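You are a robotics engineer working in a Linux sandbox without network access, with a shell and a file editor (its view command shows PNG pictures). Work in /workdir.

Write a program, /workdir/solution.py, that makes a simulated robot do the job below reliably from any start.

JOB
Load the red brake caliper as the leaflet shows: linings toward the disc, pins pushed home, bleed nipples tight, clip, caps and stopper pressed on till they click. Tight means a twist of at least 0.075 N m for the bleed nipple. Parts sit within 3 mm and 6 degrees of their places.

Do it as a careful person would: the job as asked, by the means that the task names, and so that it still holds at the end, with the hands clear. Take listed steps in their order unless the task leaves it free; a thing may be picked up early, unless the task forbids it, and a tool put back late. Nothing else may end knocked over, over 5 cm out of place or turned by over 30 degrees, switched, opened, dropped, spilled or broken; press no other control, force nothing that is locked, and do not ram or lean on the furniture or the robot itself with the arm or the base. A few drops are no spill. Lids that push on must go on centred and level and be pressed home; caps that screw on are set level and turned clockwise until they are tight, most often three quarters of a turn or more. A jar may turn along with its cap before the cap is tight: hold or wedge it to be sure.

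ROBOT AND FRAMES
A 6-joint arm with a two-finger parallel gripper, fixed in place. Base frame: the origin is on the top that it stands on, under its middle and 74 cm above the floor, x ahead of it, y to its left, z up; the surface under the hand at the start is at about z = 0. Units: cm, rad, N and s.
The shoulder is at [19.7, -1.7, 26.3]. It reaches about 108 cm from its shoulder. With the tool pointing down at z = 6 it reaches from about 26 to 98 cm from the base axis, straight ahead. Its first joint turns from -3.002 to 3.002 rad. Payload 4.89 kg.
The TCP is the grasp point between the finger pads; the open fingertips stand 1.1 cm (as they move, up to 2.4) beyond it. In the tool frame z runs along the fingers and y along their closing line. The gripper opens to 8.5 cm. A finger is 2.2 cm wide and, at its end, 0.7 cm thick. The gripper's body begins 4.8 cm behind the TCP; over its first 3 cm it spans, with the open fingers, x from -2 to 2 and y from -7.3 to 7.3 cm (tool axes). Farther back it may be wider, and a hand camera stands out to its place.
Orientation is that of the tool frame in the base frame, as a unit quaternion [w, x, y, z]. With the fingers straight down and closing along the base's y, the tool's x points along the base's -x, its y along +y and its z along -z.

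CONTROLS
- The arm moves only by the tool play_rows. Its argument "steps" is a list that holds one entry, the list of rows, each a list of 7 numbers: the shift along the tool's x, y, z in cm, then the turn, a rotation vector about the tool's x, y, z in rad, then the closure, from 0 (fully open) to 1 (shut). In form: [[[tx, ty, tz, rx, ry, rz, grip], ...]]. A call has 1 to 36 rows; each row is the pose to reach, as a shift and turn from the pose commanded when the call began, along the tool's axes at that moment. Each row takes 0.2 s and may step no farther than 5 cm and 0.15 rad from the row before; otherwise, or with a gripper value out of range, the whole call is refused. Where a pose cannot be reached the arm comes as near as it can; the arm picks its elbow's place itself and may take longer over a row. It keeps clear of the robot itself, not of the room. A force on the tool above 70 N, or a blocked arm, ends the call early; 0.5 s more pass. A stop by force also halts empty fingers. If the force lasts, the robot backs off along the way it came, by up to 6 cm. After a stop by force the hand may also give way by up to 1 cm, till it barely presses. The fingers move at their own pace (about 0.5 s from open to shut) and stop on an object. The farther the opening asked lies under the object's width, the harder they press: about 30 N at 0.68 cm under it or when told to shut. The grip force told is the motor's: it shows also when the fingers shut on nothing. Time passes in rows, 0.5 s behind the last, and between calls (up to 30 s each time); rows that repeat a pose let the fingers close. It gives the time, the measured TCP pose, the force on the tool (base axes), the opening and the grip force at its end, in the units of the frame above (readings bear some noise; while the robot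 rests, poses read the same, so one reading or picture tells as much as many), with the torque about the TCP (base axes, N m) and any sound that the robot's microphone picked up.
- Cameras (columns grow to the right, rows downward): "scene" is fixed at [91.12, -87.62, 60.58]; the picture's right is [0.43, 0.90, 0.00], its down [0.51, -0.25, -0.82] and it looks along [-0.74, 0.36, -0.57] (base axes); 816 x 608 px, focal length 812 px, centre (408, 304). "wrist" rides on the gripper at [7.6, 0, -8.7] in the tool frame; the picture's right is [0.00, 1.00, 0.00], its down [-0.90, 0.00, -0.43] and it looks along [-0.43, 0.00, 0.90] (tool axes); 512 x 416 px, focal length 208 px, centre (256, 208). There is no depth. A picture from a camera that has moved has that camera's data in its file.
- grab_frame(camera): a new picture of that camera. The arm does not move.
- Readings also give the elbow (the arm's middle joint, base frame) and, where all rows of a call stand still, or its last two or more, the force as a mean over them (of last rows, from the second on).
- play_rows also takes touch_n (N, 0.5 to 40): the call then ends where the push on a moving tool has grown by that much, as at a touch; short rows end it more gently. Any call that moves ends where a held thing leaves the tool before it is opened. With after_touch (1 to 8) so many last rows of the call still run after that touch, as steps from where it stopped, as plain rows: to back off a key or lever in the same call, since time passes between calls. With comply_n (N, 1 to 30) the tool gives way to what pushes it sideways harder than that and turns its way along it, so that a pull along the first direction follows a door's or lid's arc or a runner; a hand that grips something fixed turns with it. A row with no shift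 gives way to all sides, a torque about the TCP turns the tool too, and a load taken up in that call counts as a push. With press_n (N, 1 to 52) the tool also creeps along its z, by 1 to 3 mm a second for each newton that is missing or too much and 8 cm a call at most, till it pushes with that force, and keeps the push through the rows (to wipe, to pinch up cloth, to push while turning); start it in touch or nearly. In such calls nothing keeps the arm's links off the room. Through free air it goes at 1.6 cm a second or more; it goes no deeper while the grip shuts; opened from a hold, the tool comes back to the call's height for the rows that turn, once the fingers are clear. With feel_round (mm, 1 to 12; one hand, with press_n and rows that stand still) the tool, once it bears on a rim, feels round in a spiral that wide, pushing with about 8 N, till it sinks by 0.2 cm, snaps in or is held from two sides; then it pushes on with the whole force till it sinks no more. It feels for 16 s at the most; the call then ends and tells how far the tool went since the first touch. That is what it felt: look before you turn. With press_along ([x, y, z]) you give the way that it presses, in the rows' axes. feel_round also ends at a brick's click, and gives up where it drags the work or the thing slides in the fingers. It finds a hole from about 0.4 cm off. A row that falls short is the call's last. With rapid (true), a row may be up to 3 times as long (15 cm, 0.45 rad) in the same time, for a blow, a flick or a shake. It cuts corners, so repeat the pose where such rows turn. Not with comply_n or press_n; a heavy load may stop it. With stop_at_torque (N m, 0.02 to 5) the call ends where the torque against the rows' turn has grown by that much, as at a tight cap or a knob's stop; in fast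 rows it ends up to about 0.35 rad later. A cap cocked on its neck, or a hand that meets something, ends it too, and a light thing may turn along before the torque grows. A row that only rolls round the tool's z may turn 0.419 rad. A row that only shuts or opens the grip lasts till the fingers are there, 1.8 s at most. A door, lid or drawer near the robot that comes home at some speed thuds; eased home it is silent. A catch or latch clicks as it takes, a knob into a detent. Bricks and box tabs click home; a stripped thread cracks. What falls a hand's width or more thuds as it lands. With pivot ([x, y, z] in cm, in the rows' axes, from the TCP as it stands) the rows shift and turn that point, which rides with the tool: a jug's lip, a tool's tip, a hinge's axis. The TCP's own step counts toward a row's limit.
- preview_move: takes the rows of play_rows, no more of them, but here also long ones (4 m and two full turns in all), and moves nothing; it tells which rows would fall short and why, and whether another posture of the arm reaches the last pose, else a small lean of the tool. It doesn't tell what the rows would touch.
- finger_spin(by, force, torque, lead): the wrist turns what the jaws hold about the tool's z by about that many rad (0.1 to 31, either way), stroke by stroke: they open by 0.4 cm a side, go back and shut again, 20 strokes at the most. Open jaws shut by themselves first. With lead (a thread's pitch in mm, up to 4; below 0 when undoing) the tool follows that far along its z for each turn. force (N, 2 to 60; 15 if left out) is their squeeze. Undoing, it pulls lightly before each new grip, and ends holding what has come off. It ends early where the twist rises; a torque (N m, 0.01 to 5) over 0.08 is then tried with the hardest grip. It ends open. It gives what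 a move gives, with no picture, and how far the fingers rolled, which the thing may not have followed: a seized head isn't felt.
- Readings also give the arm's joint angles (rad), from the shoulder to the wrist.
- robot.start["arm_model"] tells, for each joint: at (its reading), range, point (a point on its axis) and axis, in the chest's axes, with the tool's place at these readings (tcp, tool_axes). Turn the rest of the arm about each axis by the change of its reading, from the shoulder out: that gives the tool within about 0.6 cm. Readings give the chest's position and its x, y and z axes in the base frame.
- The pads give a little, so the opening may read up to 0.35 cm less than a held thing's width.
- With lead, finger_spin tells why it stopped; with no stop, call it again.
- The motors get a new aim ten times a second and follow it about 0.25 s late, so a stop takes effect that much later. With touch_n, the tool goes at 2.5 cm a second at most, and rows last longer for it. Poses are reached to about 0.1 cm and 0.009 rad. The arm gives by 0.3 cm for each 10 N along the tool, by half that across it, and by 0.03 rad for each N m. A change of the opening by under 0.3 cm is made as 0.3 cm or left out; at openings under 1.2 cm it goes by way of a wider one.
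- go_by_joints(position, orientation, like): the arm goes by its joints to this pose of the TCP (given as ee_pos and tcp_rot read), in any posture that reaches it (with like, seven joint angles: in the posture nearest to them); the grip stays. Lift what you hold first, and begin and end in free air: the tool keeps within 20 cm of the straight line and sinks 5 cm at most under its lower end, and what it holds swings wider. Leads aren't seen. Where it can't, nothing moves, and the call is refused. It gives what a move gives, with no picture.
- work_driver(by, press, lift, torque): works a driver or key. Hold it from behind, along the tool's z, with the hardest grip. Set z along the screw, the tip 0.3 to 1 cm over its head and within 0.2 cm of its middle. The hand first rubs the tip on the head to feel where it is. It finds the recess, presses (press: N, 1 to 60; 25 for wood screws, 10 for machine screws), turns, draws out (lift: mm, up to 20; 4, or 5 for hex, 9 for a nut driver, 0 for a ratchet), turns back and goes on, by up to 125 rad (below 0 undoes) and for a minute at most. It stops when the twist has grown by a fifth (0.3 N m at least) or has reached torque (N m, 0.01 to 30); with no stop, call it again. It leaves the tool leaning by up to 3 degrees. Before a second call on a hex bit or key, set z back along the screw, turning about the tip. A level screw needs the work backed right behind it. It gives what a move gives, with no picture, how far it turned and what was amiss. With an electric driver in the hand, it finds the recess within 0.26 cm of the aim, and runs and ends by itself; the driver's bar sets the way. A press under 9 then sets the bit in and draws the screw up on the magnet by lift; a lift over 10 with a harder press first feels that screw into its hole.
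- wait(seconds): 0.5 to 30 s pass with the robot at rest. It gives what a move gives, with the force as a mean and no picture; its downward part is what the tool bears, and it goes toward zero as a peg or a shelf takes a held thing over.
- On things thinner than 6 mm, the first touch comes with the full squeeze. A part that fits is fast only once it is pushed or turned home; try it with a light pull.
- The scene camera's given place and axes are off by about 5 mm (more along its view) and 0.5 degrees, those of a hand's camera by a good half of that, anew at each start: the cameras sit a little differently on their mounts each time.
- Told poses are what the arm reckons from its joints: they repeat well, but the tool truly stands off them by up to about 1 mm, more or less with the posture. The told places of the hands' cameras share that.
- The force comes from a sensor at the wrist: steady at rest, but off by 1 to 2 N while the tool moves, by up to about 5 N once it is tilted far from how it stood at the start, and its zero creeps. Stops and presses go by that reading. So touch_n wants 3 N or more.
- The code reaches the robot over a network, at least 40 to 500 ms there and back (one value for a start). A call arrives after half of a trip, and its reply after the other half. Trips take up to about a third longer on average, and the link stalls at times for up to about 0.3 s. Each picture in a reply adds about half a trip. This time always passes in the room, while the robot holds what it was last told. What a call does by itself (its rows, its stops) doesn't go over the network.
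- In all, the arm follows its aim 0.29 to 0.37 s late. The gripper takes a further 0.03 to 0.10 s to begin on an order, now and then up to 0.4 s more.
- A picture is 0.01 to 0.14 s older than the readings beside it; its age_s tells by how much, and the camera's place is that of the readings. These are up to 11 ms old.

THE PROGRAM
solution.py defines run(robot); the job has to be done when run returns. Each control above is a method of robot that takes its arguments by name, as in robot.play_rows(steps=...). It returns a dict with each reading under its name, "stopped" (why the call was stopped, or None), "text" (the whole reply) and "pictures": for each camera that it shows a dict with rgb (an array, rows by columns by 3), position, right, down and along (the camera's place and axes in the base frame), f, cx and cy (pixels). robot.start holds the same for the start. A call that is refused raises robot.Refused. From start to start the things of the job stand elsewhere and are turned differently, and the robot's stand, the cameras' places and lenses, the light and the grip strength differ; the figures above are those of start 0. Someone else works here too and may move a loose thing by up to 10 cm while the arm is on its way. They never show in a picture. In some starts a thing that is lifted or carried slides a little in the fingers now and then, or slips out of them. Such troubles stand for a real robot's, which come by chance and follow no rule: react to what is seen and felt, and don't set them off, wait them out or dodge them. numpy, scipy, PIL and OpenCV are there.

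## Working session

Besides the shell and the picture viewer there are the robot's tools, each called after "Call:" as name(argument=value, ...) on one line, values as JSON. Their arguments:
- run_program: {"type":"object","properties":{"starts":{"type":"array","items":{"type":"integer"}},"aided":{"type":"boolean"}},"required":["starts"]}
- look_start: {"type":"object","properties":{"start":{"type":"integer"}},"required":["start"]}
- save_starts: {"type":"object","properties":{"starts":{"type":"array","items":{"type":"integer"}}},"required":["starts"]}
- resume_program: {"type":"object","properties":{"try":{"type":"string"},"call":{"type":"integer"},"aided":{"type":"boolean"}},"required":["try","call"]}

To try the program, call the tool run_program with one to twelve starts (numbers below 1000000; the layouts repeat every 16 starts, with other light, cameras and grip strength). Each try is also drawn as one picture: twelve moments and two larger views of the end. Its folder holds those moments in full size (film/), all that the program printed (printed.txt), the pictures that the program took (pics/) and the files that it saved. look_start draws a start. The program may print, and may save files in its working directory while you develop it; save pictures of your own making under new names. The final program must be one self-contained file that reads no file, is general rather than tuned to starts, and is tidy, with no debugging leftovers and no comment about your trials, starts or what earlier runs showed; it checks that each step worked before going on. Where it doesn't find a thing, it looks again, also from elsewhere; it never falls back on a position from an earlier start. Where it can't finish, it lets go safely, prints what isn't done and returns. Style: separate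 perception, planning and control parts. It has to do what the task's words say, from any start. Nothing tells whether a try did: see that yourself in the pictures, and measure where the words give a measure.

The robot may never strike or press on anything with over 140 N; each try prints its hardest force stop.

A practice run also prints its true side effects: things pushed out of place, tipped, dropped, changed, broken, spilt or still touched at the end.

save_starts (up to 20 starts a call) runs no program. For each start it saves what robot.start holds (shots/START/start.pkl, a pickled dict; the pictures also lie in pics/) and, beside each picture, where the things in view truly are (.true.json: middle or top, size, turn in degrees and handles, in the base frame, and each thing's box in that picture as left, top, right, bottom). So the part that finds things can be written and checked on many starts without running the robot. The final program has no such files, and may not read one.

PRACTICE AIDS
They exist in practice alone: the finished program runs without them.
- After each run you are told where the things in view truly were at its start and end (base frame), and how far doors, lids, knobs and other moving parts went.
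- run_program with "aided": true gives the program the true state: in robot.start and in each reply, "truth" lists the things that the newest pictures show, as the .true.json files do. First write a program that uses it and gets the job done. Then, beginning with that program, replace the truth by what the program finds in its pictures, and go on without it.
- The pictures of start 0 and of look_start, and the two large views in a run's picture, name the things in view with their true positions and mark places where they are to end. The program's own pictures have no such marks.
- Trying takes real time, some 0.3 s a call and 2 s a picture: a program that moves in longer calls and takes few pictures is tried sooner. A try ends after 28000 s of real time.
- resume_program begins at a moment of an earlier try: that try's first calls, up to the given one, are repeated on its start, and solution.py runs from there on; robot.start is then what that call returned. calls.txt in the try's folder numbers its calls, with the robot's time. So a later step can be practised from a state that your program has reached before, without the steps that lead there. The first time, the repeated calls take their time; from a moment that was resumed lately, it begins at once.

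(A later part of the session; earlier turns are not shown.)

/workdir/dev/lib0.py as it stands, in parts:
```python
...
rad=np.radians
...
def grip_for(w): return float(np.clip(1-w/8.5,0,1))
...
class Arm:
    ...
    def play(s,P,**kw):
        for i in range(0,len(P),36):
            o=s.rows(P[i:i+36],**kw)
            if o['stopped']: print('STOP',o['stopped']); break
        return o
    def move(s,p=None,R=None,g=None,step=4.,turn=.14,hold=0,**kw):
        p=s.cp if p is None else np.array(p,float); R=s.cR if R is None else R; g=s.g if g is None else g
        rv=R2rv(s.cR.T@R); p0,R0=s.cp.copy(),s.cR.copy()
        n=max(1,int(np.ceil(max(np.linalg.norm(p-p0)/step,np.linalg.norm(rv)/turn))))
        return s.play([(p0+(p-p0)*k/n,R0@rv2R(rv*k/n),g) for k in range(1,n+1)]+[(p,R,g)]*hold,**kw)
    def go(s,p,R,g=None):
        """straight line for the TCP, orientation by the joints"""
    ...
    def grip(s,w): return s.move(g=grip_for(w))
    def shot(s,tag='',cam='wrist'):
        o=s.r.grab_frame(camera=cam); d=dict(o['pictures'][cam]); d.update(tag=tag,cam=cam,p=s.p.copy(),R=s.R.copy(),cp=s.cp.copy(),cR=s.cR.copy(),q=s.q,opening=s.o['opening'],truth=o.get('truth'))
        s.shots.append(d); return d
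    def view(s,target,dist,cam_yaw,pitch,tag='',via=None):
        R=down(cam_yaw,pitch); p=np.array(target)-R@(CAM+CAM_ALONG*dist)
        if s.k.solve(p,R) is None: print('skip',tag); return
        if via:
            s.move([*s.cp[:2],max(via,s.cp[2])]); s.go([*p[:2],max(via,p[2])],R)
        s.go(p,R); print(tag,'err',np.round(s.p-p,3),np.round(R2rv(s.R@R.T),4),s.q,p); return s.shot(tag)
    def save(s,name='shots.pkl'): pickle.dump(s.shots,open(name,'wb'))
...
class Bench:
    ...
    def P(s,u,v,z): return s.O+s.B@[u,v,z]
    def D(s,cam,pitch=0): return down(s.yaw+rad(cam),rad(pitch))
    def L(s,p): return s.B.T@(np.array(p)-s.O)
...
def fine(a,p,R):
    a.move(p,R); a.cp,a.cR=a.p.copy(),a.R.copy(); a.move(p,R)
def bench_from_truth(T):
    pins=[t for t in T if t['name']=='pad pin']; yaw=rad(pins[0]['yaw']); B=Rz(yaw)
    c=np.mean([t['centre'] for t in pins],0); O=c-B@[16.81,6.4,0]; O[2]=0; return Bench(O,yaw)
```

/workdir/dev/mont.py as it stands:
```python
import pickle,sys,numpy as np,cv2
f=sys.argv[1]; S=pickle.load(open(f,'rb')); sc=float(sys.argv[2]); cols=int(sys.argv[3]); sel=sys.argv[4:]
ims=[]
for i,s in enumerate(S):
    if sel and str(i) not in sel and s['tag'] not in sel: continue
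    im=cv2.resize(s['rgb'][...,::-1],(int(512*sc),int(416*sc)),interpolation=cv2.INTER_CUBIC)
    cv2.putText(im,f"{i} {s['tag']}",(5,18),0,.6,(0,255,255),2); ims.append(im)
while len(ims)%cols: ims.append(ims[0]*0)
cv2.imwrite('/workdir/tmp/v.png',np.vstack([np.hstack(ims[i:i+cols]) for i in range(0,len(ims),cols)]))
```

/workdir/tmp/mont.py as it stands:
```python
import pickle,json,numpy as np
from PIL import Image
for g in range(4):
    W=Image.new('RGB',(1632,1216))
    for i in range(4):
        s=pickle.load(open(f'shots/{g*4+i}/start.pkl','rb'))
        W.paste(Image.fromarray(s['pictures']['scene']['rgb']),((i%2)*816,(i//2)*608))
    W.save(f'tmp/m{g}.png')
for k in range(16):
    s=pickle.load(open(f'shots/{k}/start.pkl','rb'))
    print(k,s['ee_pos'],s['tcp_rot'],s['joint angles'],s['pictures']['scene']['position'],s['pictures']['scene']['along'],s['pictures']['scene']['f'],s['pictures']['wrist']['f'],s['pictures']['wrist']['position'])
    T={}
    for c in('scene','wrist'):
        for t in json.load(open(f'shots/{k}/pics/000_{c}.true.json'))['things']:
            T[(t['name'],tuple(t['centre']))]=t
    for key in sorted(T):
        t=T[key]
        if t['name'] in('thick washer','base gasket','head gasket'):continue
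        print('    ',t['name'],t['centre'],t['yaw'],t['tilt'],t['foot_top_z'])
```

Call:
run_program(starts=[2,18,3,5,6,7], aided=true)

```text
start 2: the program ran to its end; ended at 94 s after 53 calls; force stops 0; side effects: none; picture: runs/006_start2/film.png
truly, at the start (base frame, cm): caliper pad middle [21.7, 85.5, 4.0], turned -90.0 degrees; pad shim middle [31.5, 85.5, 4.6], turned -90.0 degrees; pad pin middle [32.2, 48.4, 2.3], turned -90.0 degrees; caliper pad middle [26.5, 85.5, 4.0], turned -90.0 degrees; pad shim middle [35.7, 85.5, 4.6], turned -90.0 degrees; pad pin middle [32.2, 52.0, 2.3], turned -90.0 degrees; spring clip middle [36.7, 70.0, 0.9], turned 106.0 degrees; bleed nipple middle [39.1, 42.7, 0.7], turned -144.0 degrees; bleed nipple middle [40.0, 61.5, 0.7], turned 144.0 degrees; dust cap middle [34.1, 37.5, 0.8], turned 52.0 degrees; dust cap middle [11.7, 42.8, 0.8], turned -33.0 degrees; port stopper middle [17.2, 51.4, 0.9], turned 65.0 degrees
truly, at the end (base frame, cm): caliper pad middle [21.6, 85.5, 4.0], turned -90.0 degrees; pad shim middle [31.5, 85.5, 4.6], turned -90.0 degrees; pad pin middle [32.2, 48.4, 2.3], turned -90.0 degrees; caliper pad middle [26.4, 85.7, 4.0], turned -90.0 degrees; pad shim middle [35.7, 85.5, 4.6], turned -90.0 degrees; pad pin middle [32.2, 52.0, 2.3], turned -90.0 degrees; spring clip middle [36.7, 70.0, 0.9], turned 106.0 degrees; bleed nipple middle [39.1, 42.7, 0.7], turned -144.0 degrees; bleed nipple middle [40.0, 61.5, 0.7], turned 144.0 degrees; dust cap middle [34.1, 37.5, 0.8], turned 52.0 degrees; dust cap middle [11.7, 42.8, 0.8], turned -33.0 degrees; port stopper middle [17.2, 51.4, 0.9], turned 65.0 degrees; caliper leaflet middle [54.9, 70.1, 13.3],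 turned -94.0 degrees; lead boot middle [13.7, 118.7, 1.0], turned 179.0 degrees
grip         t=9 p=[-18.49  -4.11   7.  ] cmd=[-18.5   -4.1    6.95] F=[-0.5 -0.8  0.3] T=[ 0.05 -0.1   0.02] w=1.48 g=30.8 stop=None {'mean force': [-0.43, 0.33, 0.28]}
      caliper pad [-18.49  -4.1   13.  ] -90.0 1 [9.7, 16.3]
      caliper pad [-18.49   0.7    4.  ] -90.0 2 [0.8, 7.3]
      caliper pad [-18.39  -4.2   12.7 ] -90.0 0 [9.5, 16.0]
      caliper pad [-18.49   0.7    4.  ] -90.0 2 [0.8, 7.3]
STOP stopped in row 7: the force on the tool changed by as much as was asked; the commanded pose now lies on the row's line, as far along as the tool got
[-18.51  -4.11   7.25]
grip         t=36 p=[-18.46   0.72   6.22] cmd=[-18.5    0.7    6.15] F=[-0.3 -0.7  0.4] T=[ 0.07 -0.11  0.01] w=1.52 g=31.1 stop=None {'mean force': [-0.63, 0.49, 0.28]}
      caliper pad [-18.49  -4.2    4.  ] -90.0 2 [0.8, 7.3]
      caliper pad [-18.49   0.7   13.  ] -90.0 0 [9.7, 16.3]
      caliper pad [-18.49  -4.2    4.  ] -90.0 2 [0.8, 7.3]
      caliper pad [-18.49   0.7   13.  ] -90.0 0 [9.8, 16.3]
STOP stopped in row 7: the force on the tool changed by as much as was asked; the commanded pose now lies on the row's line, as far along as the tool got
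[-18.54   0.72   6.22]
grip         t=64 p=[-18.5   -4.11   6.15] cmd=[-18.5   -4.1    6.15] F=[-0.7 -0.4  0.8] T=[-0.01 -0.17  0.  ] w=1.52 g=31.1 stop=None {'mean force': [-0.16, 0.77, 0.88]}
      caliper pad [-18.49  -4.1   13.1 ] -90.0 0 [9.8, 16.3]
      caliper pad [-18.59   0.6    4.  ] -90.0 2 [0.8, 7.3]
      caliper pad [-18.49  -4.1   13.1 ] -90.0 0 [9.8, 16.3]
      caliper pad [-18.59   0.6    4.  ] -90.0 2 [0.8, 7.3]
STOP stopped in row 7: the force on the tool changed by as much as was asked; the commanded pose now lies on the row's line, as far along as the tool got
[-18.5   -4.13   6.12]
grip         t=92 p=[-18.47   0.77   6.96] cmd=[-18.5    0.7    6.95] F=[-0.6  0.6  0.1] T=[-0.08 -0.1   0.01] w=1.48 g=30.9 stop=None {'mean force': [0.67, 0.74, 0.3]}
STOP stopped in row 3: the held thing left the tool; the commanded pose is now the measured one
      caliper pad [-18.49  -4.2    4.  ] -90.0 1 [0.8, 7.3]
      caliper pad [-18.69   0.6    4.  ] -90.0 2 [0.8, 7.3]

start 18: the program ran to its end; ended at 68 s after 41 calls; force stops 0; side effects: none; picture: runs/006_start18/film.png
truly, at the start (base frame, cm): caliper pad middle [21.7, 85.5, 4.0], turned -90.0 degrees; pad shim middle [31.5, 85.5, 4.6], turned -90.0 degrees; pad pin middle [32.2, 48.4, 2.3], turned -90.0 degrees; caliper pad middle [26.5, 85.5, 4.0], turned -90.0 degrees; pad shim middle [35.7, 85.5, 4.6], turned -90.0 degrees; pad pin middle [32.2, 52.0, 2.3], turned -90.0 degrees; spring clip middle [36.7, 70.0, 0.9], turned 106.0 degrees; bleed nipple middle [39.1, 42.7, 0.7], turned -144.0 degrees; bleed nipple middle [40.0, 61.5, 0.7], turned 144.0 degrees; dust cap middle [34.1, 37.5, 0.8], turned 52.0 degrees; dust cap middle [11.7, 42.8, 0.8], turned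 -33.0 degrees; port stopper middle [17.2, 51.4, 0.9], turned 65.0 degrees; thick washer middle [27.6, 26.9, 2.0], turned -90.0 degrees; dowel sleeve middle [23.0, 23.3, 1.6], turned -90.0 degrees; thick washer middle [27.6, 23.3, 2.0], turned -90.0 degrees; dowel sleeve middle [23.0, 19.7, 1.6], turned -90.0 degrees
truly, at the end (base frame, cm): caliper pad middle [23.8, 80.3, 2.5], turned 135.0 degrees; pad shim middle [31.5, 85.5, 4.6], turned -90.0 degrees; caliper pad middle [26.5, 86.0, 4.0], turned -89.0 degrees; pad shim middle [35.7, 85.5, 4.6], turned -90.0 degrees; spring clip middle [36.7, 70.0, 0.9], turned 106.0 degrees; bleed nipple middle [40.0, 61.5, 0.7], turned 144.0 degrees; dust cap middle [11.7, 42.8, 0.8], turned -33.0 degrees; port stopper middle [17.2, 51.4, 0.9], turned 65.0 degrees; caliper leaflet middle [54.9, 70.1, 13.3], turned -94.0 degrees; lead boot middle [21.1, 118.9, 1.0], turned 179.0 degrees; lead boot middle [24.8, 119.7, 1.0], turned 179.0 degrees
grip         t=8 p=[-18.54  -4.06   7.04] cmd=[-18.5   -4.1    6.95] F=[ 0.6 -1.5  1.4] T=[ 0.12 -0.    0.01] w=1.47 g=40.9 stop=None {'mean force': [-1.05, -0.27, 1.35]}
      caliper pad [-18.49  -4.1   13.  ] -90.0 1 [9.8, 16.3]
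      caliper pad [-18.49   0.7    4.  ] -90.0 2 [0.8, 7.3]
      caliper pad [-18.49  -4.1   13.  ] -90.0 1 [9.7, 16.3]
      caliper pad [-18.49   0.7    4.  ] -90.0 2 [0.8, 7.3]
STOP stopped in row 7: the force on the tool changed by as much as was asked; the commanded pose now lies on the row's line, as far along as the tool got
[-18.5   -4.05   7.02]
grip         t=33 p=[-18.51   0.72   6.18] cmd=[-18.5    0.7    6.15] F=[-0.  -0.2  1.5] T=[ 0.16 -0.05  0.  ] w=1.47 g=40.6 stop=None {'mean force': [-0.3, 0.28, 1.32]}
      caliper pad [-18.49  -4.1    4.  ] -90.0 2 [0.8, 7.3]
      caliper pad [-18.49   0.7   13.1 ] -90.0 0 [9.8, 16.3]
      caliper pad [-18.49  -4.1    4.  ] -90.0 2 [0.8, 7.3]
      caliper pad [-18.49   0.7   13.  ] -90.0 0 [9.8, 16.3]
STOP stopped in row 7: the force on the tool changed by as much as was asked; the commanded pose now lies on the row's line, as far along as the tool got
[-18.56   0.69   6.22]
grip         t=58 p=[-18.51  -4.06   6.18] cmd=[-18.5   -4.1    6.15] F=[-0.2  0.5  1.3] T=[ 0.1  -0.07 -0.01] w=1.5 g=40.8 stop=None {'mean force': [-0.02, 0.31, 1.15]}
      caliper pad [-18.49  -4.1   13.  ] -90.0 0 [9.8, 16.3]
      caliper pad [-18.59   0.6    4.  ] -90.0 2 [0.8, 7.3]
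STOP stopped in row 15: the held thing left the tool; the commanded pose is now the measured one
      caliper pad [-13.29  -2.     2.5 ] 135.0 77 [-0.1, 5.1]
      caliper pad [-18.99   0.7    4.  ] -89.0 2 [0.8, 7.3]

start 3: the program ran to its end; ended at 96 s after 60 calls; force stops 0; side effects: none; picture: runs/006_start3/film.png
truly, at the start (base frame, cm): caliper pad middle [21.7, 75.5, 4.0], turned -90.0 degrees; pad shim middle [31.5, 75.5, 4.6], turned -90.0 degrees; pad pin middle [32.2, 38.4, 2.3], turned -90.0 degrees; caliper pad middle [26.5, 75.5, 4.0], turned -90.0 degrees; pad shim middle [35.7, 75.5, 4.6], turned -90.0 degrees; pad pin middle [32.2, 42.0, 2.3], turned -90.0 degrees; spring clip middle [37.9, 32.0, 1.3], turned 136.0 degrees; bleed nipple middle [37.3, 53.9, 0.7], turned -94.0 degrees; bleed nipple middle [11.4, 50.5, 0.7], turned -1.0 degrees; dust cap middle [39.6, 59.5, 0.8], turned -144.0 degrees; dust cap middle [41.3, 50.8, 0.8], turned 80.0 degrees; port stopper middle [22.6, 26.4, 0.9], turned 6.0 degrees; thick washer middle [27.6, 16.9, 2.0], turned -90.0 degrees
truly, at the end (base frame, cm): caliper pad middle [21.6, 75.6, 4.1], turned -90.0 degrees; pad shim middle [31.5, 75.5, 4.6], turned -90.0 degrees; caliper pad middle [26.4, 75.5, 4.0], turned -90.0 degrees; pad shim middle [35.7, 75.5, 4.6], turned -90.0 degrees; spring clip middle [37.9, 32.0, 1.3], turned 136.0 degrees; bleed nipple middle [11.4, 50.5, 0.7], turned -1.0 degrees; port stopper middle [22.6, 26.4, 0.9], turned 6.0 degrees; caliper leaflet middle [55.5, 62.3, 13.3], turned -93.0 degrees
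grip         t=8 p=[-18.49  -4.11   6.98] cmd=[-18.5   -4.1    6.95] F=[ 0.6 -0.   1. ] T=[-0.11  0.01  0.01] w=1.53 g=28.5 stop=None {'mean force': [0.26, -0.49, 1.04]}
      caliper pad [-18.49  -4.1   13.1 ] -90.0 1 [9.8, 16.3]
      caliper pad [-18.49   0.7    4.  ] -90.0 2 [0.8, 7.3]
      caliper pad [-18.49  -4.1   13.  ] -90.0 1 [9.7, 16.3]
      caliper pad [-18.49   0.7    4.  ] -90.0 2 [0.8, 7.3]
STOP stopped in row 7: the force on the tool changed by as much as was asked; the commanded pose now lies on the row's line, as far along as the tool got
[-18.55  -4.07   7.01]
grip         t=32 p=[-18.46   0.69   6.2 ] cmd=[-18.5    0.7    6.15] F=[ 0.5 -0.2  0.4] T=[-0.07  0.02  0.01] w=1.47 g=29.8 stop=None {'mean force': [0.0, -0.47, 0.73]}
      caliper pad [-18.59  -4.1    4.  ] -90.0 2 [0.8, 7.3]
      caliper pad [-18.49   0.7   13.  ] -90.0 1 [9.7, 16.2]
      caliper pad [-18.59  -4.1    4.  ] -90.0 2 [0.8, 7.3]
      caliper pad [-18.49   0.7   13.  ] -90.0 1 [9.7, 16.3]
STOP stopped in row 7: the force on the tool changed by as much as was asked; the commanded pose now lies on the row's line, as far along as the tool got
[-18.51   0.72   6.22]
grip         t=55 p=[-18.54  -4.15   6.15] cmd=[-18.5   -4.1    6.15] F=[0.6 0.2 0.8] T=[-0.1   0.02  0.01] w=1.47 g=28.1 stop=None {'mean force': [0.27, -0.26, 0.67]}
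      caliper pad [-18.59  -4.1   13.1 ] -90.0 1 [9.8, 16.3]
      caliper pad [-18.49   0.6    4.  ] -90.0 2 [0.8, 7.3]
      caliper pad [-18.49  -4.1   13.  ] -90.0 1 [9.7, 16.3]
      caliper pad [-18.49   0.6    4.  ] -90.0 2 [0.8, 7.3]
STOP stopped in row 7: the force on the tool changed by as much as was asked; the commanded pose now lies on the row's line, as far along as the tool got
[-18.51  -4.13   6.18]
grip         t=79 p=[-18.49   0.71   6.96] cmd=[-18.5    0.7    6.95] F=[-0.1  0.5  0.6] T=[-0.1  -0.04 -0.01] w=1.47 g=28.8 stop=None {'mean force': [0.32, -0.14, 0.71]}
      caliper pad [-18.59  -4.2    4.1 ] -90.0 0 [0.8, 7.3]
      caliper pad [-18.49   0.7   13.  ] -90.0 1 [9.7, 16.3]
      caliper pad [-18.59  -4.2    4.1 ] -90.0 0 [0.8, 7.3]
      caliper pad [-18.49   0.7   13.  ] -90.0 1 [9.7, 16.3]
STOP stopped in row 7: the force on the tool changed by as much as was asked; the commanded pose now lies on the row's line, as far along as the tool got
[-18.47   0.7    6.99]

start 5: the program ran to its end; ended at 96 s after 60 calls; force stops 0; side effects: none; picture: runs/006_start5/film.png
truly, at the start (base frame, cm): caliper pad middle [45.2, -68.7, 4.0], turned 135.0 degrees; pad shim middle [38.2, -75.7, 4.6], turned 135.0 degrees; pad pin middle [11.5, -49.9, 2.3], turned 135.0 degrees; caliper pad middle [41.8, -72.1, 4.0], turned 135.0 degrees; pad shim middle [35.3, -78.6, 4.6], turned 135.0 degrees; pad pin middle [14.0, -52.4, 2.3], turned 135.0 degrees; spring clip middle [35.8, -46.7, 0.9], turned 172.0 degrees; bleed nipple middle [42.7, -61.2, 0.7], turned -61.0 degrees; bleed nipple middle [32.1, -51.0, 1.3], turned 25.0 degrees; dust cap middle [20.2, -67.6, 0.8], turned 76.0 degrees; dust cap middle [9.6, -63.2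, 0.8], turned -78.0 degrees; port stopper middle [3.0, -52.1, 0.8], turned -108.0 degrees; caliper leaflet middle [7.5, -80.9, 13.3], turned 136.0 degrees; base gasket middle [-6.7, -36.3, 1.9], turned 135.0 degrees; thick washer middle [-0.5, -31.5, 2.0], turned 135.0 degrees; thick washer middle [-3.0, -28.9, 2.0], turned 135.0 degrees
truly, at the end (base frame, cm): caliper pad middle [45.2, -68.7, 4.0], turned 135.0 degrees; pad shim middle [38.2, -75.7, 4.6], turned 135.0 degrees; pad pin middle [11.5, -49.9, 2.3], turned 135.0 degrees; caliper pad middle [41.9, -72.1, 4.0], turned 135.0 degrees; pad shim middle [35.3, -78.6, 4.6], turned 135.0 degrees; pad pin middle [14.0, -52.4, 2.3], turned 135.0 degrees; spring clip middle [35.8, -46.7, 0.9], turned 172.0 degrees; bleed nipple middle [42.7, -61.2, 0.7], turned -61.0 degrees; bleed nipple middle [32.1, -51.0, 1.3], turned 25.0 degrees; port stopper middle [3.0, -52.1, 0.8], turned -108.0 degrees; caliper leaflet middle [7.5, -80.9, 13.3], turned 136.0 degrees
grip         t=8 p=[-18.468  -4.086   6.95 ] cmd=[-18.5   -4.1    6.95] F=[0.354 0.495 0.4  ] T=[ 0.049  0.035 -0.01 ] w=1.47 g=35.4 stop=None {'mean force': [-0.45, -0.06, 0.34]}
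      caliper pad [-18.475  -4.065  13.1  ] 135.0 0 [9.8, 16.3]
      caliper pad [-18.545   0.672   4.   ] 135.0 2 [0.8, 7.3]
      caliper pad [-18.545  -4.136  13.   ] 135.0 0 [9.7, 16.3]
      caliper pad [-18.545   0.672   4.   ] 135.0 2 [0.8, 7.3]
STOP stopped in row 7: the force on the tool changed by as much as was asked; the commanded pose now lies on the row's line, as far along as the tool got
[-18.503  -4.093   6.95 ]
grip         t=32 p=[-18.46    0.715   6.16 ] cmd=[-18.5    0.7    6.15] F=[-0.     0.141  0.8  ] T=[ 0.085 -0.028  0.01 ] w=1.47 g=35.5 stop=None {'mean force': [-0.06, -0.06, 0.43]}
      caliper pad [-18.545  -4.136   4.   ] 135.0 2 [0.8, 7.3]
      caliper pad [-18.475   0.743  13.1  ] 135.0 0 [9.8, 16.3]
      caliper pad [-18.545  -4.136   4.   ] 135.0 2 [0.8, 7.3]
      caliper pad [-18.545   0.672  13.1  ] 135.0 0 [9.8, 16.3]
STOP stopped in row 7: the force on the tool changed by as much as was asked; the commanded pose now lies on the row's line, as far along as the tool got
[-18.51    0.736   6.17 ]
grip         t=55 p=[-18.475  -4.164   6.15 ] cmd=[-18.5   -4.1    6.15] F=[-0.071 -0.071 -0.5  ] T=[-0.007 -0.092 -0.01 ] w=1.51 g=34.8 stop=None {'mean force': [0.04, -0.32, -0.13]}
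      caliper pad [-18.545  -4.136  13.   ] 135.0 0 [9.7, 16.2]
      caliper pad [-18.545   0.672   4.   ] 135.0 2 [0.8, 7.3]
      caliper pad [-18.616  -4.065  13.   ] 135.0 0 [9.8, 16.3]
      caliper pad [-18.545   0.672   4.   ] 135.0 2 [0.8, 7.3]
STOP stopped in row 7: the force on the tool changed by as much as was asked; the commanded pose now lies on the row's line, as far along as the tool got
[-18.425  -4.129   6.14 ]
grip         t=79 p=[-18.446   0.658   7.01 ] cmd=[-18.5    0.7    6.95] F=[-0.424 -0.    -0.5  ] T=[-0.021 -0.049 -0.01 ] w=1.51 g=35.0 stop=None {'mean force': [0.23, -0.29, -0.42]}
      caliper pad [-18.545  -4.136   4.   ] 135.0 2 [0.8, 7.3]
      caliper pad [-18.616   0.743  13.   ] 135.0 1 [9.7, 16.3]
      caliper pad [-18.545  -4.136   4.   ] 135.0 2 [0.8, 7.3]
      caliper pad [-18.616   0.743  13.   ] 135.0 1 [9.7, 16.3]
STOP stopped in row 7: the force on the tool changed by as much as was asked; the commanded pose now lies on the row's line, as far along as the tool got
[-18.531   0.672   7.02 ]

start 6: the program ran to its end; ended at 97 s after 60 calls; force stops 0; side effects: none; picture: runs/006_start6/film.png
truly, at the start (base frame, cm): caliper pad middle [45.2, -68.7, 4.0], turned 135.0 degrees; pad shim middle [38.2, -75.7, 4.6], turned 135.0 degrees; pad pin middle [11.5, -49.9, 2.3], turned 135.0 degrees; caliper pad middle [41.8, -72.1, 4.0], turned 135.0 degrees; pad shim middle [35.3, -78.6, 4.6], turned 135.0 degrees; pad pin middle [14.0, -52.4, 2.3], turned 135.0 degrees; spring clip middle [25.4, -72.3, 0.9], turned 47.0 degrees; bleed nipple middle [36.4, -68.6, 0.7], turned -74.0 degrees; bleed nipple middle [8.4, -40.7, 0.7], turned -135.0 degrees; dust cap middle [19.0, -65.8, 0.8], turned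 -32.0 degrees; dust cap middle [-2.9, -49.2, 0.8], turned -138.0 degrees; port stopper middle [49.7, -58.2, 0.9], turned -43.0 degrees
truly, at the end (base frame, cm): caliper pad middle [45.7, -69.2, 4.0], turned 136.0 degrees; pad shim middle [38.2, -75.7, 4.6], turned 135.0 degrees; pad pin middle [11.5, -49.9, 2.3], turned 135.0 degrees; caliper pad middle [41.8, -72.1, 4.0], turned 135.0 degrees; pad shim middle [35.3, -78.6, 4.6], turned 135.0 degrees; pad pin middle [14.0, -52.4, 2.3], turned 135.0 degrees; spring clip middle [25.4, -72.3, 0.9], turned 47.0 degrees; bleed nipple middle [36.4, -68.6, 0.7], turned -74.0 degrees; bleed nipple middle [8.4, -40.7, 0.7], turned -135.0 degrees; dust cap middle [-2.9, -49.2, 0.8], turned -138.0 degrees; port stopper middle [49.7, -58.2, 0.9], turned -43.0 degrees; caliper leaflet middle [-1.2, -70.5, 13.3], turned 137.0 degrees
grip         t=8 p=[-18.524  -4.129   6.96 ] cmd=[-18.5   -4.1    6.95] F=[0.99 0.   1.1 ] T=[0.042 0.127 0.01 ] w=1.52 g=41.9 stop=None {'mean force': [-0.63, 0.58, 1.3]}
      caliper pad [-18.404  -4.136  12.8  ] 135.0 0 [9.5, 16.0]
      caliper pad [-18.545   0.672   4.   ] 135.0 2 [0.8, 7.3]
      caliper pad [-18.475  -4.065  12.8  ] 135.0 0 [9.5, 16.0]
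      caliper pad [-18.545   0.672   4.   ] 135.0 2 [0.8, 7.3]
STOP stopped in row 4: the force on the tool changed by as much as was asked; the commanded pose now lies on the row's line, as far along as the tool got
[-18.602  -4.136   9.03 ]
grip         t=31 p=[-18.475   0.672   6.15 ] cmd=[-18.5    0.7    6.15] F=[0.212 0.919 2.1  ] T=[-0.049 -0.035  0.   ] w=1.48 g=41.6 stop=None {'mean force': [-0.82, -0.36, 1.93]}
      caliper pad [-19.252  -3.994   4.   ] 135.0 2 [0.8, 7.3]
      caliper pad [-18.475   0.602  13.1  ] 135.0 0 [9.8, 16.3]
      caliper pad [-19.252  -3.994   4.   ] 135.0 2 [0.8, 7.3]
      caliper pad [-18.545   0.672  13.   ] 135.0 1 [9.8, 16.3]
STOP stopped in row 7: the force on the tool changed by as much as was asked; the commanded pose now lies on the row's line, as far along as the tool got
[-18.524   0.75    6.17 ]
grip         t=55 p=[-18.503  -4.093   6.15 ] cmd=[-18.5   -4.1    6.15] F=[-0.     0.424  0.5  ] T=[ 0.071 -0.014  0.01 ] w=1.52 g=41.4 stop=None {'mean force': [-0.33, -0.15, 0.91]}
      caliper pad [-19.252  -4.136  13.   ] 135.0 1 [9.7, 16.3]
      caliper pad [-18.545   0.672   4.   ] 135.0 2 [0.8, 7.3]
      caliper pad [-19.182  -4.207  12.8  ] 135.0 2 [9.4, 16.1]
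      caliper pad [-18.545   0.672   4.   ] 135.0 2 [0.8, 7.3]
STOP stopped in row 7: the force on the tool changed by as much as was asked; the commanded pose now lies on the row's line, as far along as the tool got
[-18.524  -4.072   6.54 ]
grip         t=79 p=[-18.453   0.694   6.96 ] cmd=[-18.5    0.7    6.95] F=[1.131 1.131 1.5  ] T=[-0.085  0.113  0.01 ] w=1.52 g=42.0 stop=None {'mean force': [-1.45, 0.41, 1.7]}
      caliper pad [-19.252  -4.136   4.   ] 136.0 2 [0.8, 7.3]
      caliper pad [-18.545   0.672  13.1  ] 135.0 1 [9.8, 16.3]
      caliper pad [-19.252  -4.136   4.   ] 136.0 2 [0.8, 7.3]
      caliper pad [-18.545   0.672  13.   ] 135.0 0 [9.8, 16.3]
STOP stopped in row 7: the force on the tool changed by as much as was asked; the commanded pose now lies on the row's line, as far along as the tool got
[-18.475   0.715   6.95 ]

start 7: the program ran to its end; ended at 117 s after 60 calls; force stops 0; side effects: none; picture: runs/006_start7/film.png
truly, at the start (base frame, cm): caliper pad middle [45.1, -68.7, 4.0], turned 135.0 degrees; pad shim middle [38.2, -75.7, 4.6], turned 135.0 degrees; pad pin middle [11.5, -50.0, 2.3], turned 135.0 degrees; caliper pad middle [41.8, -72.1, 4.0], turned 135.0 degrees; pad shim middle [35.2, -78.6, 4.6], turned 135.0 degrees; pad pin middle [14.0, -52.4, 2.3], turned 135.0 degrees; spring clip middle [5.8, -42.7, 0.9], turned 3.0 degrees; bleed nipple middle [23.1, -49.6, 0.7], turned -78.0 degrees; bleed nipple middle [11.6, -32.2, 0.7], turned -84.0 degrees; dust cap middle [48.9, -52.1, 0.8], turned -32.0 degrees; dust cap middle [15.4, -62.4, 0.8], turned -107.0 degrees; port stopper middle [16.2, -68.4, 0.9], turned -38.0 degrees; caliper leaflet middle [13.9, -86.7, 13.3], turned 134.0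 degrees; thick washer middle [-0.5, -31.5, 2.0], turned 135.0 degrees; base gasket middle [-6.7, -36.3, 1.9], turned 135.0 degrees; thick washer middle [-3.0, -28.9, 2.0], turned 135.0 degrees
truly, at the end (base frame, cm): caliper pad middle [45.3, -68.8, 4.0], turned 135.0 degrees; pad shim middle [38.2, -75.7, 4.6], turned 135.0 degrees; pad pin middle [11.5, -50.0, 2.3], turned 135.0 degrees; caliper pad middle [41.9, -72.2, 4.0], turned 135.0 degrees; pad shim middle [35.2, -78.6, 4.6], turned 135.0 degrees; pad pin middle [14.0, -52.4, 2.3], turned 135.0 degrees; spring clip middle [5.8, -42.7, 0.9], turned 3.0 degrees; bleed nipple middle [23.1, -49.6, 0.7], turned -78.0 degrees; bleed nipple middle [11.6, -32.2, 0.7], turned -84.0 degrees; dust cap middle [48.9, -52.1, 0.8], turned -32.0 degrees; dust cap middle [15.4, -62.4, 0.8], turned -107.0 degrees; port stopper middle [16.2, -68.4, 0.9], turned -38.0 degrees; caliper leaflet middle [13.9, -86.7, 13.3], turned 134.0 degrees
grip         t=9 p=[-18.432  -4.122   7.05 ] cmd=[-18.5   -4.1    6.95] F=[0.99  0.283 0.8  ] T=[-0.042  0.071  0.01 ] w=1.5 g=31.2 stop=None {'mean force': [-0.39, 0.41, 0.5]}
      caliper pad [-18.51  -4.03  13.  ] 135.0 0 [9.8, 16.3]
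      caliper pad [-18.51    0.637   4.   ] 135.0 2 [0.8, 7.3]
      caliper pad [-18.51  -4.03  13.  ] 135.0 0 [9.7, 16.2]
      caliper pad [-18.51    0.637   4.   ] 135.0 2 [0.8, 7.3]
STOP stopped in row 7: the force on the tool changed by as much as was asked; the commanded pose now lies on the row's line, as far along as the tool got
[-18.51   -4.072   7.03 ]
grip         t=38 p=[-18.496   0.68    6.15 ] cmd=[-18.5    0.7    6.15] F=[ 0.849 -0.283  0.5  ] T=[0.021 0.021 0.02 ] w=1.5 g=31.0 stop=None {'mean force': [-0.42, 0.54, 0.49]}
      caliper pad [-18.51   -4.171   4.   ] 135.0 2 [0.8, 7.3]
      caliper pad [-18.51    0.637  13.   ] 135.0 0 [9.8, 16.3]
      caliper pad [-18.51   -4.171   4.   ] 135.0 2 [0.8, 7.3]
      caliper pad [-18.51    0.637  13.   ] 135.0 1 [9.8, 16.3]
STOP stopped in row 7: the force on the tool changed by as much as was asked; the commanded pose now lies on the row's line, as far along as the tool got
[-18.552   0.68    6.16 ]
grip         t=67 p=[-18.468  -4.044   6.17 ] cmd=[-18.5   -4.1    6.15] F=[-0.071  0.071  0.6  ] T=[-0.021 -0.007  0.02 ] w=1.5 g=31.1 stop=None {'mean force': [-0.09, 0.07, 0.56]}
      caliper pad [-18.581  -4.101  13.   ] 135.0 0 [9.8, 16.3]
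      caliper pad [-18.51    0.637   4.   ] 135.0 1 [0.8, 7.3]
      caliper pad [-18.581  -4.101  13.1  ] 135.0 0 [9.8, 16.3]
      caliper pad [-18.51    0.637   4.   ] 135.0 1 [0.8, 7.3]
STOP stopped in row 7: the force on the tool changed by as much as was asked; the commanded pose now lies on the row's line, as far along as the tool got
[-18.559  -4.065   6.2  ]
grip         t=96 p=[-18.482   0.722   6.99 ] cmd=[-18.5    0.7    6.95] F=[ 0.283 -0.283  0.4  ] T=[0.028 0.    0.01 ] w=1.5 g=30.4 stop=None {'mean force': [0.03, 0.3, 0.5]}
      caliper pad [-18.651  -4.171   4.   ] 135.0 1 [0.8, 7.3]
      caliper pad [-18.51    0.637  13.   ] 135.0 0 [9.7, 16.2]
      caliper pad [-18.651  -4.171   4.   ] 135.0 1 [0.8, 7.3]
      caliper pad [-18.581   0.708  13.   ] 135.0 0 [9.7, 16.3]
STOP stopped in row 7: the force on the tool changed by as much as was asked; the commanded pose now lies on the row's line, as far along as the tool got
[-18.531   0.687   7.02 ]
```

```bash
cd /workdir
cat >> dev/lib0.py <<'E'
import builtins
def print(*a,**k):
    with open('log.txt','a') as f: builtins.print(*a,file=f)
def rep(a,b,tag):
    o=a.o; print(f"{tag:10s} p={b.L(a.p).round(2)} c={b.L(a.cp).round(2)} F={(b.B.T@a.F).round(1)} w={o['opening']} g={o['gripper_force']} {(o['stopped'] or '')[:50]}",{k:v for k,v in o.items() if k not in('stopped', 'text', 'clock', 'ee_pos', 'tcp_rot', 'ft_force', 'ft_torque', 'opening', 'gripper_force', 'joint angles', 'elbow', "joints allow a turn about the tool's z of", 'chest position', 'chest axes', 'truth', 'pictures','mean force') and not k.startswith('stopped')} or '')
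def truth(a,b,names,cam='wrist',near=12):
    o=a.r.grab_frame(camera=cam)
    print('     ',*[f"{t['name']} {b.L(t['centre']).round(2)} y{t['yaw']} t{t['tilt']};" for t in o.get('truth',[]) if any(n in t['name'] for n in names) and np.linalg.norm((t['centre']-a.p)[:2])<near])
E
sed -i "s/; print('STOP',o\['stopped'\]); break/; break/; s/if o\['stopped'\]: print('STOP',o\['stopped'\]); break/if o['stopped']: break/" dev/lib0.py
cat > dev/e2.py <<'E'
def run(robot):
    a=Arm(robot); b=bench_from_truth(robot.start['truth'])
    for v,cam2,sg in((-4.1,0,1),(.7,180,-1)):
        a.go(b.P(-18.5,v,16),b.D(0),grip_for(3)); 
        z=4.6+2.35
        fine(a,b.P(-18.5,v,z+3),b.D(0)); a.move(b.P(-18.5,v,z),step=1.5); a.grip(0); rep(a,b,'grip')
        a.move(b.P(-18.5,v,z+9),step=3)
        a.go(b.P(0,sg*1.5,z+9),b.D(cam2)); fine(a,b.P(0,sg*1.48,z+6.3),b.D(cam2)); rep(a,b,'above'); a.shot('pad above'); a.shot('s','scene');truth(a,b,['caliper pad'])
        a.move(b.P(0,sg*1.48,z+1.0),step=.5,touch_n=6); rep(a,b,'down'); a.shot('pad down');truth(a,b,['caliper pad'])
        a.move(a.cp+[0,0,.15]); a.grip(2.0); rep(a,b,'open'); a.move(a.cp+[0,0,8]); truth(a,b,['caliper pad']); a.shot('pad in')
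    for v,sg in((5.7,1),(9.9,-1)):
        a.move([*a.cp[:2],17]); a.go(b.P(-18.5,v,17),b.D(0),grip_for(2)); 
        z=6.6+2.4
        fine(a,b.P(-18.5,v,z+3),b.D(0)); a.move(b.P(-18.5,v,z),step=1.5); a.grip(0); rep(a,b,'grip')
        a.move(b.P(-18.5,v,z+10),step=3)
        a.go(b.P(0,sg*2.5,z+10),b.D(0)); fine(a,b.P(0,sg*2.5,z+8.2),b.D(0)); rep(a,b,'above'); a.shot('shim above'); a.shot('s','scene'); truth(a,b,['shim'])
        a.move(b.P(0,sg*2.5,z+5.7),step=.5,touch_n=4); rep(a,b,'down')
        a.move(b.P(0,sg*2.28,z+5.7),step=.5); rep(a,b,'side')
        a.move(b.P(0,sg*2.28,z+1.0),step=.5,touch_n=6); rep(a,b,'down')
        a.grip(1.3); rep(a,b,'open'); a.move(a.cp+[0,0,6]); truth(a,b,['shim','caliper pad']); a.shot('shim in')
    a.grip(8.5)
    a.view(b.P(0,-2,7),15,b.yaw+rad(-90),-.8,'front',via=14)
    for u,u2 in((15,-2.4),(18.6,2.4)):
        a.move([*a.cp[:2],14]); R=b.D(-90); a.go(b.P(u,2.0,14),R,grip_for(2.4)); z=1.5+2.35
        fine(a,b.P(u,1.9,z+3),R); a.move(b.P(u,1.9,z),step=1); a.grip(0); rep(a,b,'pin grip'); a.move(b.P(u,1.9,12)); a.shot('pin held')
        v0=-3.55-.5-9.1
        a.go(b.P(u,v0,12),R);a.go(b.P(u2,v0,12),R); fine(a,b.P(u2,v0,z+5.4),R); truth(a,b,['pin']); a.shot('pin front'); a.shot('s','scene')
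        for k in range(9):
            o=a.move(b.P(u2,min(v0+k+1,-4.8),z+5.4),step=.25,touch_n=12); rep(a,b,'in')
            if o['stopped']: break
        truth(a,b,['pin','caliper pad','shim']); a.shot('pin in'); a.grip(1.8); a.move(a.cp+[0,0,4]); 
        a.go(b.P(u2,b.L(a.cp)[1]-2,13),R,1); a.move(b.P(u2,b.L(a.cp)[1],z+5.6)); a.move(b.P(u2,-5.3,z+5.6),step=.2,touch_n=35); rep(a,b,'push'); truth(a,b,['pin']); a.move(b.P(u2,b.L(a.cp)[1]-1,z+5.6))
    a.move([*a.cp[:2],14]); a.grip(8.5); a.view(b.P(0,0,7),15,b.yaw+rad(-90),0,'done',via=14)
    a.save()
E
cat dev/lib0.py dev/e2.py > solution.py
```

```text
(no output)
```

Call:
run_program(starts=[3], aided=true)

```text
start 3: the program ran to its end; ended at 166 s after 157 calls; force stops 0; side effects: none; picture: runs/007_start3/film.png
truly, at the start (base frame, cm): caliper pad middle [21.7, 75.5, 4.0], turned -90.0 degrees; pad shim middle [31.5, 75.5, 4.6], turned -90.0 degrees; pad pin middle [32.2, 38.4, 2.3], turned -90.0 degrees; caliper pad middle [26.5, 75.5, 4.0], turned -90.0 degrees; pad shim middle [35.7, 75.5, 4.6], turned -90.0 degrees; pad pin middle [32.2, 42.0, 2.3], turned -90.0 degrees; spring clip middle [37.9, 32.0, 1.3], turned 136.0 degrees; bleed nipple middle [37.3, 53.9, 0.7], turned -94.0 degrees; bleed nipple middle [11.4, 50.5, 0.7], turned -1.0 degrees; dust cap middle [39.6, 59.5, 0.8], turned -144.0 degrees; dust cap middle [41.3, 50.8, 0.8], turned 80.0 degrees; port stopper middle [22.6, 26.4, 0.9], turned 6.0 degrees; thick washer middle [27.6, 16.9, 2.0], turned -90.0 degrees
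truly, at the end (base frame, cm): caliper pad middle [27.2, 57.0, 5.2], turned -90.0 degrees; pad shim middle [28.1, 57.0, 5.8], turned -90.0 degrees; pad pin middle [25.4, 54.6, 7.6], turned -90.0 degrees; caliper pad middle [24.4, 57.1, 5.2], turned 90.0 degrees; pad shim middle [23.5, 57.0, 5.8], turned -90.0 degrees; pad pin middle [25.4, 59.4, 7.6], turned -90.0 degrees; spring clip middle [37.9, 32.0, 1.3], turned 136.0 degrees; bleed nipple middle [37.3, 53.9, 0.7], turned -94.0 degrees; bleed nipple middle [11.4, 50.5, 0.7], turned -1.0 degrees; dust cap middle [39.6, 59.5, 0.8], turned -144.0 degrees; dust cap middle [41.3, 50.8, 0.8], turned 80.0 degrees; port stopper middle [22.6, 26.4, 0.9], turned 6.0 degrees; caliper leaflet middle [55.5, 62.3, 13.3], turned -93.0 degrees
```

```bash
cd /workdir; R=$(ls -d runs/* | tail -1); echo $R; cut -c1-230 $R/log.txt; python3 dev/mont.py $R/shots.pkl 1 3 "pad down" front "pin front" done
```

```text
runs/007_start3
grip       p=[-18.5   -4.09   6.96] c=[-18.5   -4.1    6.95] F=[-0.  -0.2  0.8] w=1.47 g=27.9  
above      p=[-0.03  1.47 13.27] c=[ 0.    1.48 13.25] F=[ 0.2  0.2 -1. ] w=1.47 g=28.9  
      caliper pad [ 0.01  1.5  10.4 ] y-90.0 t1;
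down       p=[-0.1   1.49  8.61] c=[-0.1   1.49  8.61] F=[ 0.6 -0.4  0.3] w=1.47 g=28.5 stopped in row 11: the force on the tool changed b 
      caliper pad [-0.09  1.5   5.7 ] y-90.0 t1;
open       p=[-0.04  1.4   8.76] c=[-0.1   1.49  8.76] F=[0.  0.3 0.1] w=1.95 g=0.2  
      caliper pad [0.01 1.4  5.2 ] y-90.0 t2;
grip       p=[-18.46   0.72   6.96] c=[-18.5    0.7    6.95] F=[ 0.7 -0.1  0.9] w=1.47 g=27.9  
above      p=[-0.08 -1.48 13.25] c=[-0.   -1.48 13.25] F=[ 0.4 -0.  -1.6] w=1.47 g=28.9  
      caliper pad [0.01 1.4  5.2 ] y-90.0 t2; caliper pad [-0.09 -1.5  10.3 ] y90.0 t0;
down       p=[-0.03 -1.48  8.62] c=[-0.03 -1.48  8.62] F=[ 0.3  0.4 -1.1] w=1.47 g=28.7 stopped in row 11: the force on the tool changed b 
      caliper pad [0.01 1.4  5.2 ] y-90.0 t2; caliper pad [-0.09 -1.5   5.7 ] y90.0 t0;
open       p=[-0.06 -1.5   8.77] c=[-0.03 -1.48  8.77] F=[ 0.2 -0.4  0.3] w=1.95 g=0.0  
      caliper pad [0.01 1.4  5.2 ] y-90.0 t2; caliper pad [-0.09 -1.4   5.2 ] y90.0 t2;
grip       p=[-18.51   5.75   9.03] c=[-18.5   5.7   9. ] F=[0.2 0.7 0.4] w=0.21 g=23.5  
above      p=[ 0.    2.51 17.22] c=[ 0.   2.5 17.2] F=[ 0.   0.2 -0.5] w=0.21 g=22.5  
      pad shim [ 0.01  2.5  12.8 ] y-90.0 t0;
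down       p=[ 0.    2.49 14.74] c=[ 0.   2.5 14.7] F=[0.1 0.4 0.5] w=0.21 g=22.9  
side       p=[ 0.01  2.26 14.73] c=[ 0.    2.28 14.7 ] F=[0.  0.5 0. ] w=0.21 g=23.0  
down       p=[-0.04  2.3  10.25] c=[-0.04  2.3  10.25] F=[0.3 0.5 0.8] w=0.21 g=22.9 stopped in row 10: the force on the tool changed b 
open       p=[-0.04  2.3  10.24] c=[-0.04  2.3  10.25] F=[0.3 0.5 0.7] w=1.29 g=0.0  
      caliper pad [0.01 1.4  5.2 ] y-90.0 t2; pad shim [0.01 2.3  5.8 ] y-90.0 t0; caliper pad [-0.09 -1.4   5.2 ] y90.0 t2;
grip       p=[-18.49   9.9    9.  ] c=[-18.5   9.9   9. ] F=[ 0.5 -0.1  0.7] w=0.21 g=23.1  
above      p=[ 0.06 -2.47 17.25] c=[-0.  -2.5 17.2] F=[-0.4  0.3 -0.5] w=0.21 g=23.8  
      pad shim [0.01 2.3  5.8 ] y-90.0 t0; pad shim [ 0.11 -2.5  12.8 ] y-90.0 t0;
down       p=[ 0.02 -2.46 14.73] c=[-0.  -2.5 14.7] F=[0.2 0.3 0. ] w=0.21 g=22.8  
side       p=[ 0.04 -2.26 14.73] c=[-0.   -2.28 14.7 ] F=[-0.4  0.  -0.7] w=0.21 g=23.4  
down       p=[ 0.02 -2.28 10.19] c=[ 0.02 -2.28 10.19] F=[-0.2  0.1  1.3] w=0.21 g=22.9 stopped in row 10: the force on the tool changed b 
open       p=[ 0.02 -2.26 10.18] c=[ 0.02 -2.28 10.19] F=[-0.2  0.5  0.9] w=1.29 g=0.0  
      caliper pad [0.01 1.4  5.2 ] y-90.0 t2; pad shim [0.01 2.3  5.8 ] y-90.0 t0; caliper pad [-0.09 -1.4   5.2 ] y90.0 t2; pad shim [ 0.01 -2.3   5.8 ] y-90.0 t0;
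front err [-0.009  0.01  -0.007] [-0.003 -0.001  0.003] [1.372 0.658 1.958 2.819 2.353 1.283] [21.199 57.01  11.187]
pin grip   p=[14.98  1.89  3.85] c=[15.    1.9   3.85] F=[ 2.3 -0.5  0.2] w=1.17 g=28.7  
      pad pin [-2.39 -8.7   7.7 ] y-90.0 t90;
in         p=[ -2.4  -12.15   9.22] c=[ -2.4  -12.15   9.25] F=[ 0.1 -0.1 -0.2] w=1.17 g=29.1  
in         p=[ -2.45 -11.16   9.23] c=[ -2.4  -11.15   9.25] F=[-0.2 -0.1  0.2] w=1.17 g=28.2  
in         p=[ -2.41 -10.13   9.18] c=[ -2.4  -10.15   9.25] F=[ 0.5 -0.  -0.1] w=1.17 g=29.0  
in         p=[-2.4  -9.2   9.21] c=[-2.4  -9.15  9.25] F=[-0.2 -0.1 -0.3] w=1.17 g=28.6  
in         p=[-2.43 -8.19  9.19] c=[-2.4  -8.15  9.25] F=[ 0.2 -0.3 -0.3] w=1.17 g=28.4  
in         p=[-2.42 -7.2   9.19] c=[-2.4  -7.15  9.25] F=[ 0.2 -0.2 -0.3] w=1.17 g=28.6  
in         p=[-2.46 -6.09  9.23] c=[-2.4  -6.15  9.25] F=[0.7 0.2 0. ] w=1.17 g=28.2  
in         p=[-2.44 -5.17  9.26] c=[-2.4  -5.15  9.25] F=[ 0.7 -0.3  0.1] w=1.17 g=29.3  
in         p=[-2.43 -4.9   9.23] c=[-2.4  -4.8   9.25] F=[ 1.8 -2.6  0.1] w=1.17 g=28.9  
      caliper pad [0.01 1.4  5.2 ] y-90.0 t2; pad shim [0.01 2.3  5.8 ] y-90.0 t0; caliper pad [-0.09 -1.4   5.2 ] y90.0 t2; pad shim [ 0.01 -2.3   5.8 ] y-90.0 t0; pad pin [-2.39 -0.4   7.7 ] y-90.0 t90;
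push       p=[-2.41 -6.02  9.42] c=[-2.4  -5.3   9.45] F=[ -0.4 -22.2   2.5] w=0.0 g=18.7  
      pad pin [-2.39 -0.4   7.7 ] y-90.0 t90;
pin grip   p=[18.62  1.92  3.84] c=[18.6   1.9   3.85] F=[-1.5  0.1  0.3] w=1.17 g=29.0  
      pad pin [ 2.31 -8.6   7.7 ] y-89.0 t90;
in         p=[  2.37 -12.12   9.23] c=[  2.4  -12.15   9.25] F=[ 1.6 -0.2  0.1] w=1.17 g=28.8  
in         p=[  2.34 -11.18   9.24] c=[  2.4  -11.15   9.25] F=[ 1.8 -0.8 -0.5] w=1.17 g=28.3  
in         p=[  2.34 -10.15   9.22] c=[  2.4  -10.15   9.25] F=[ 1.6 -0.2  0.3] w=1.17 g=28.7  
in         p=[ 2.36 -9.16  9.26] c=[ 2.4  -9.15  9.25] F=[ 0.   0.2 -0.2] w=1.17 g=28.9  
in         p=[ 2.34 -8.14  9.21] c=[ 2.4  -8.15  9.25] F=[ 1.3 -0.2  0.4] w=1.17 g=29.1  
in         p=[ 2.38 -7.14  9.22] c=[ 2.4  -7.15  9.25] F=[ 1.4 -0.8  0.1] w=1.17 g=28.6  
in         p=[ 2.37 -6.14  9.2 ] c=[ 2.4  -6.15  9.25] F=[ 1.5 -0.8  0. ] w=1.17 g=28.6  
in         p=[ 2.36 -5.19  9.23] c=[ 2.4  -5.15  9.25] F=[ 1.1 -0.5  0.2] w=1.17 g=29.2  
in         p=[ 2.37 -4.87  9.2 ] c=[ 2.4  -4.8   9.25] F=[ 0.6 -3.8  1. ] w=1.17 g=28.7  
      caliper pad [0.01 1.4  5.2 ] y-90.0 t2; pad shim [0.01 2.3  5.8 ] y-90.0 t0; pad pin [ 2.31 -0.4   7.7 ] y-90.0 t90; caliper pad [-0.09 -1.4   5.2 ] y90.0 t2; pad shim [ 0.01 -2.3   5.8 ] y-90.0 t0; pad pin [-2.39 -0.4   7.6
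push       p=[ 2.37 -6.04  9.52] c=[ 2.4  -5.3   9.45] F=[ -0.  -22.1   2.7] w=0.0 g=18.6  
      pad pin [ 2.41 -0.4   7.7 ] y-90.0 t90; pad pin [-2.39 -0.4   7.6 ] y-90.0 t90;
done err [ 0.029 -0.    -0.023] [-0.002  0.     0.002] [0.997 0.52  1.819 2.337 1.573 0.993] [26.991 57.01  11.783]
```

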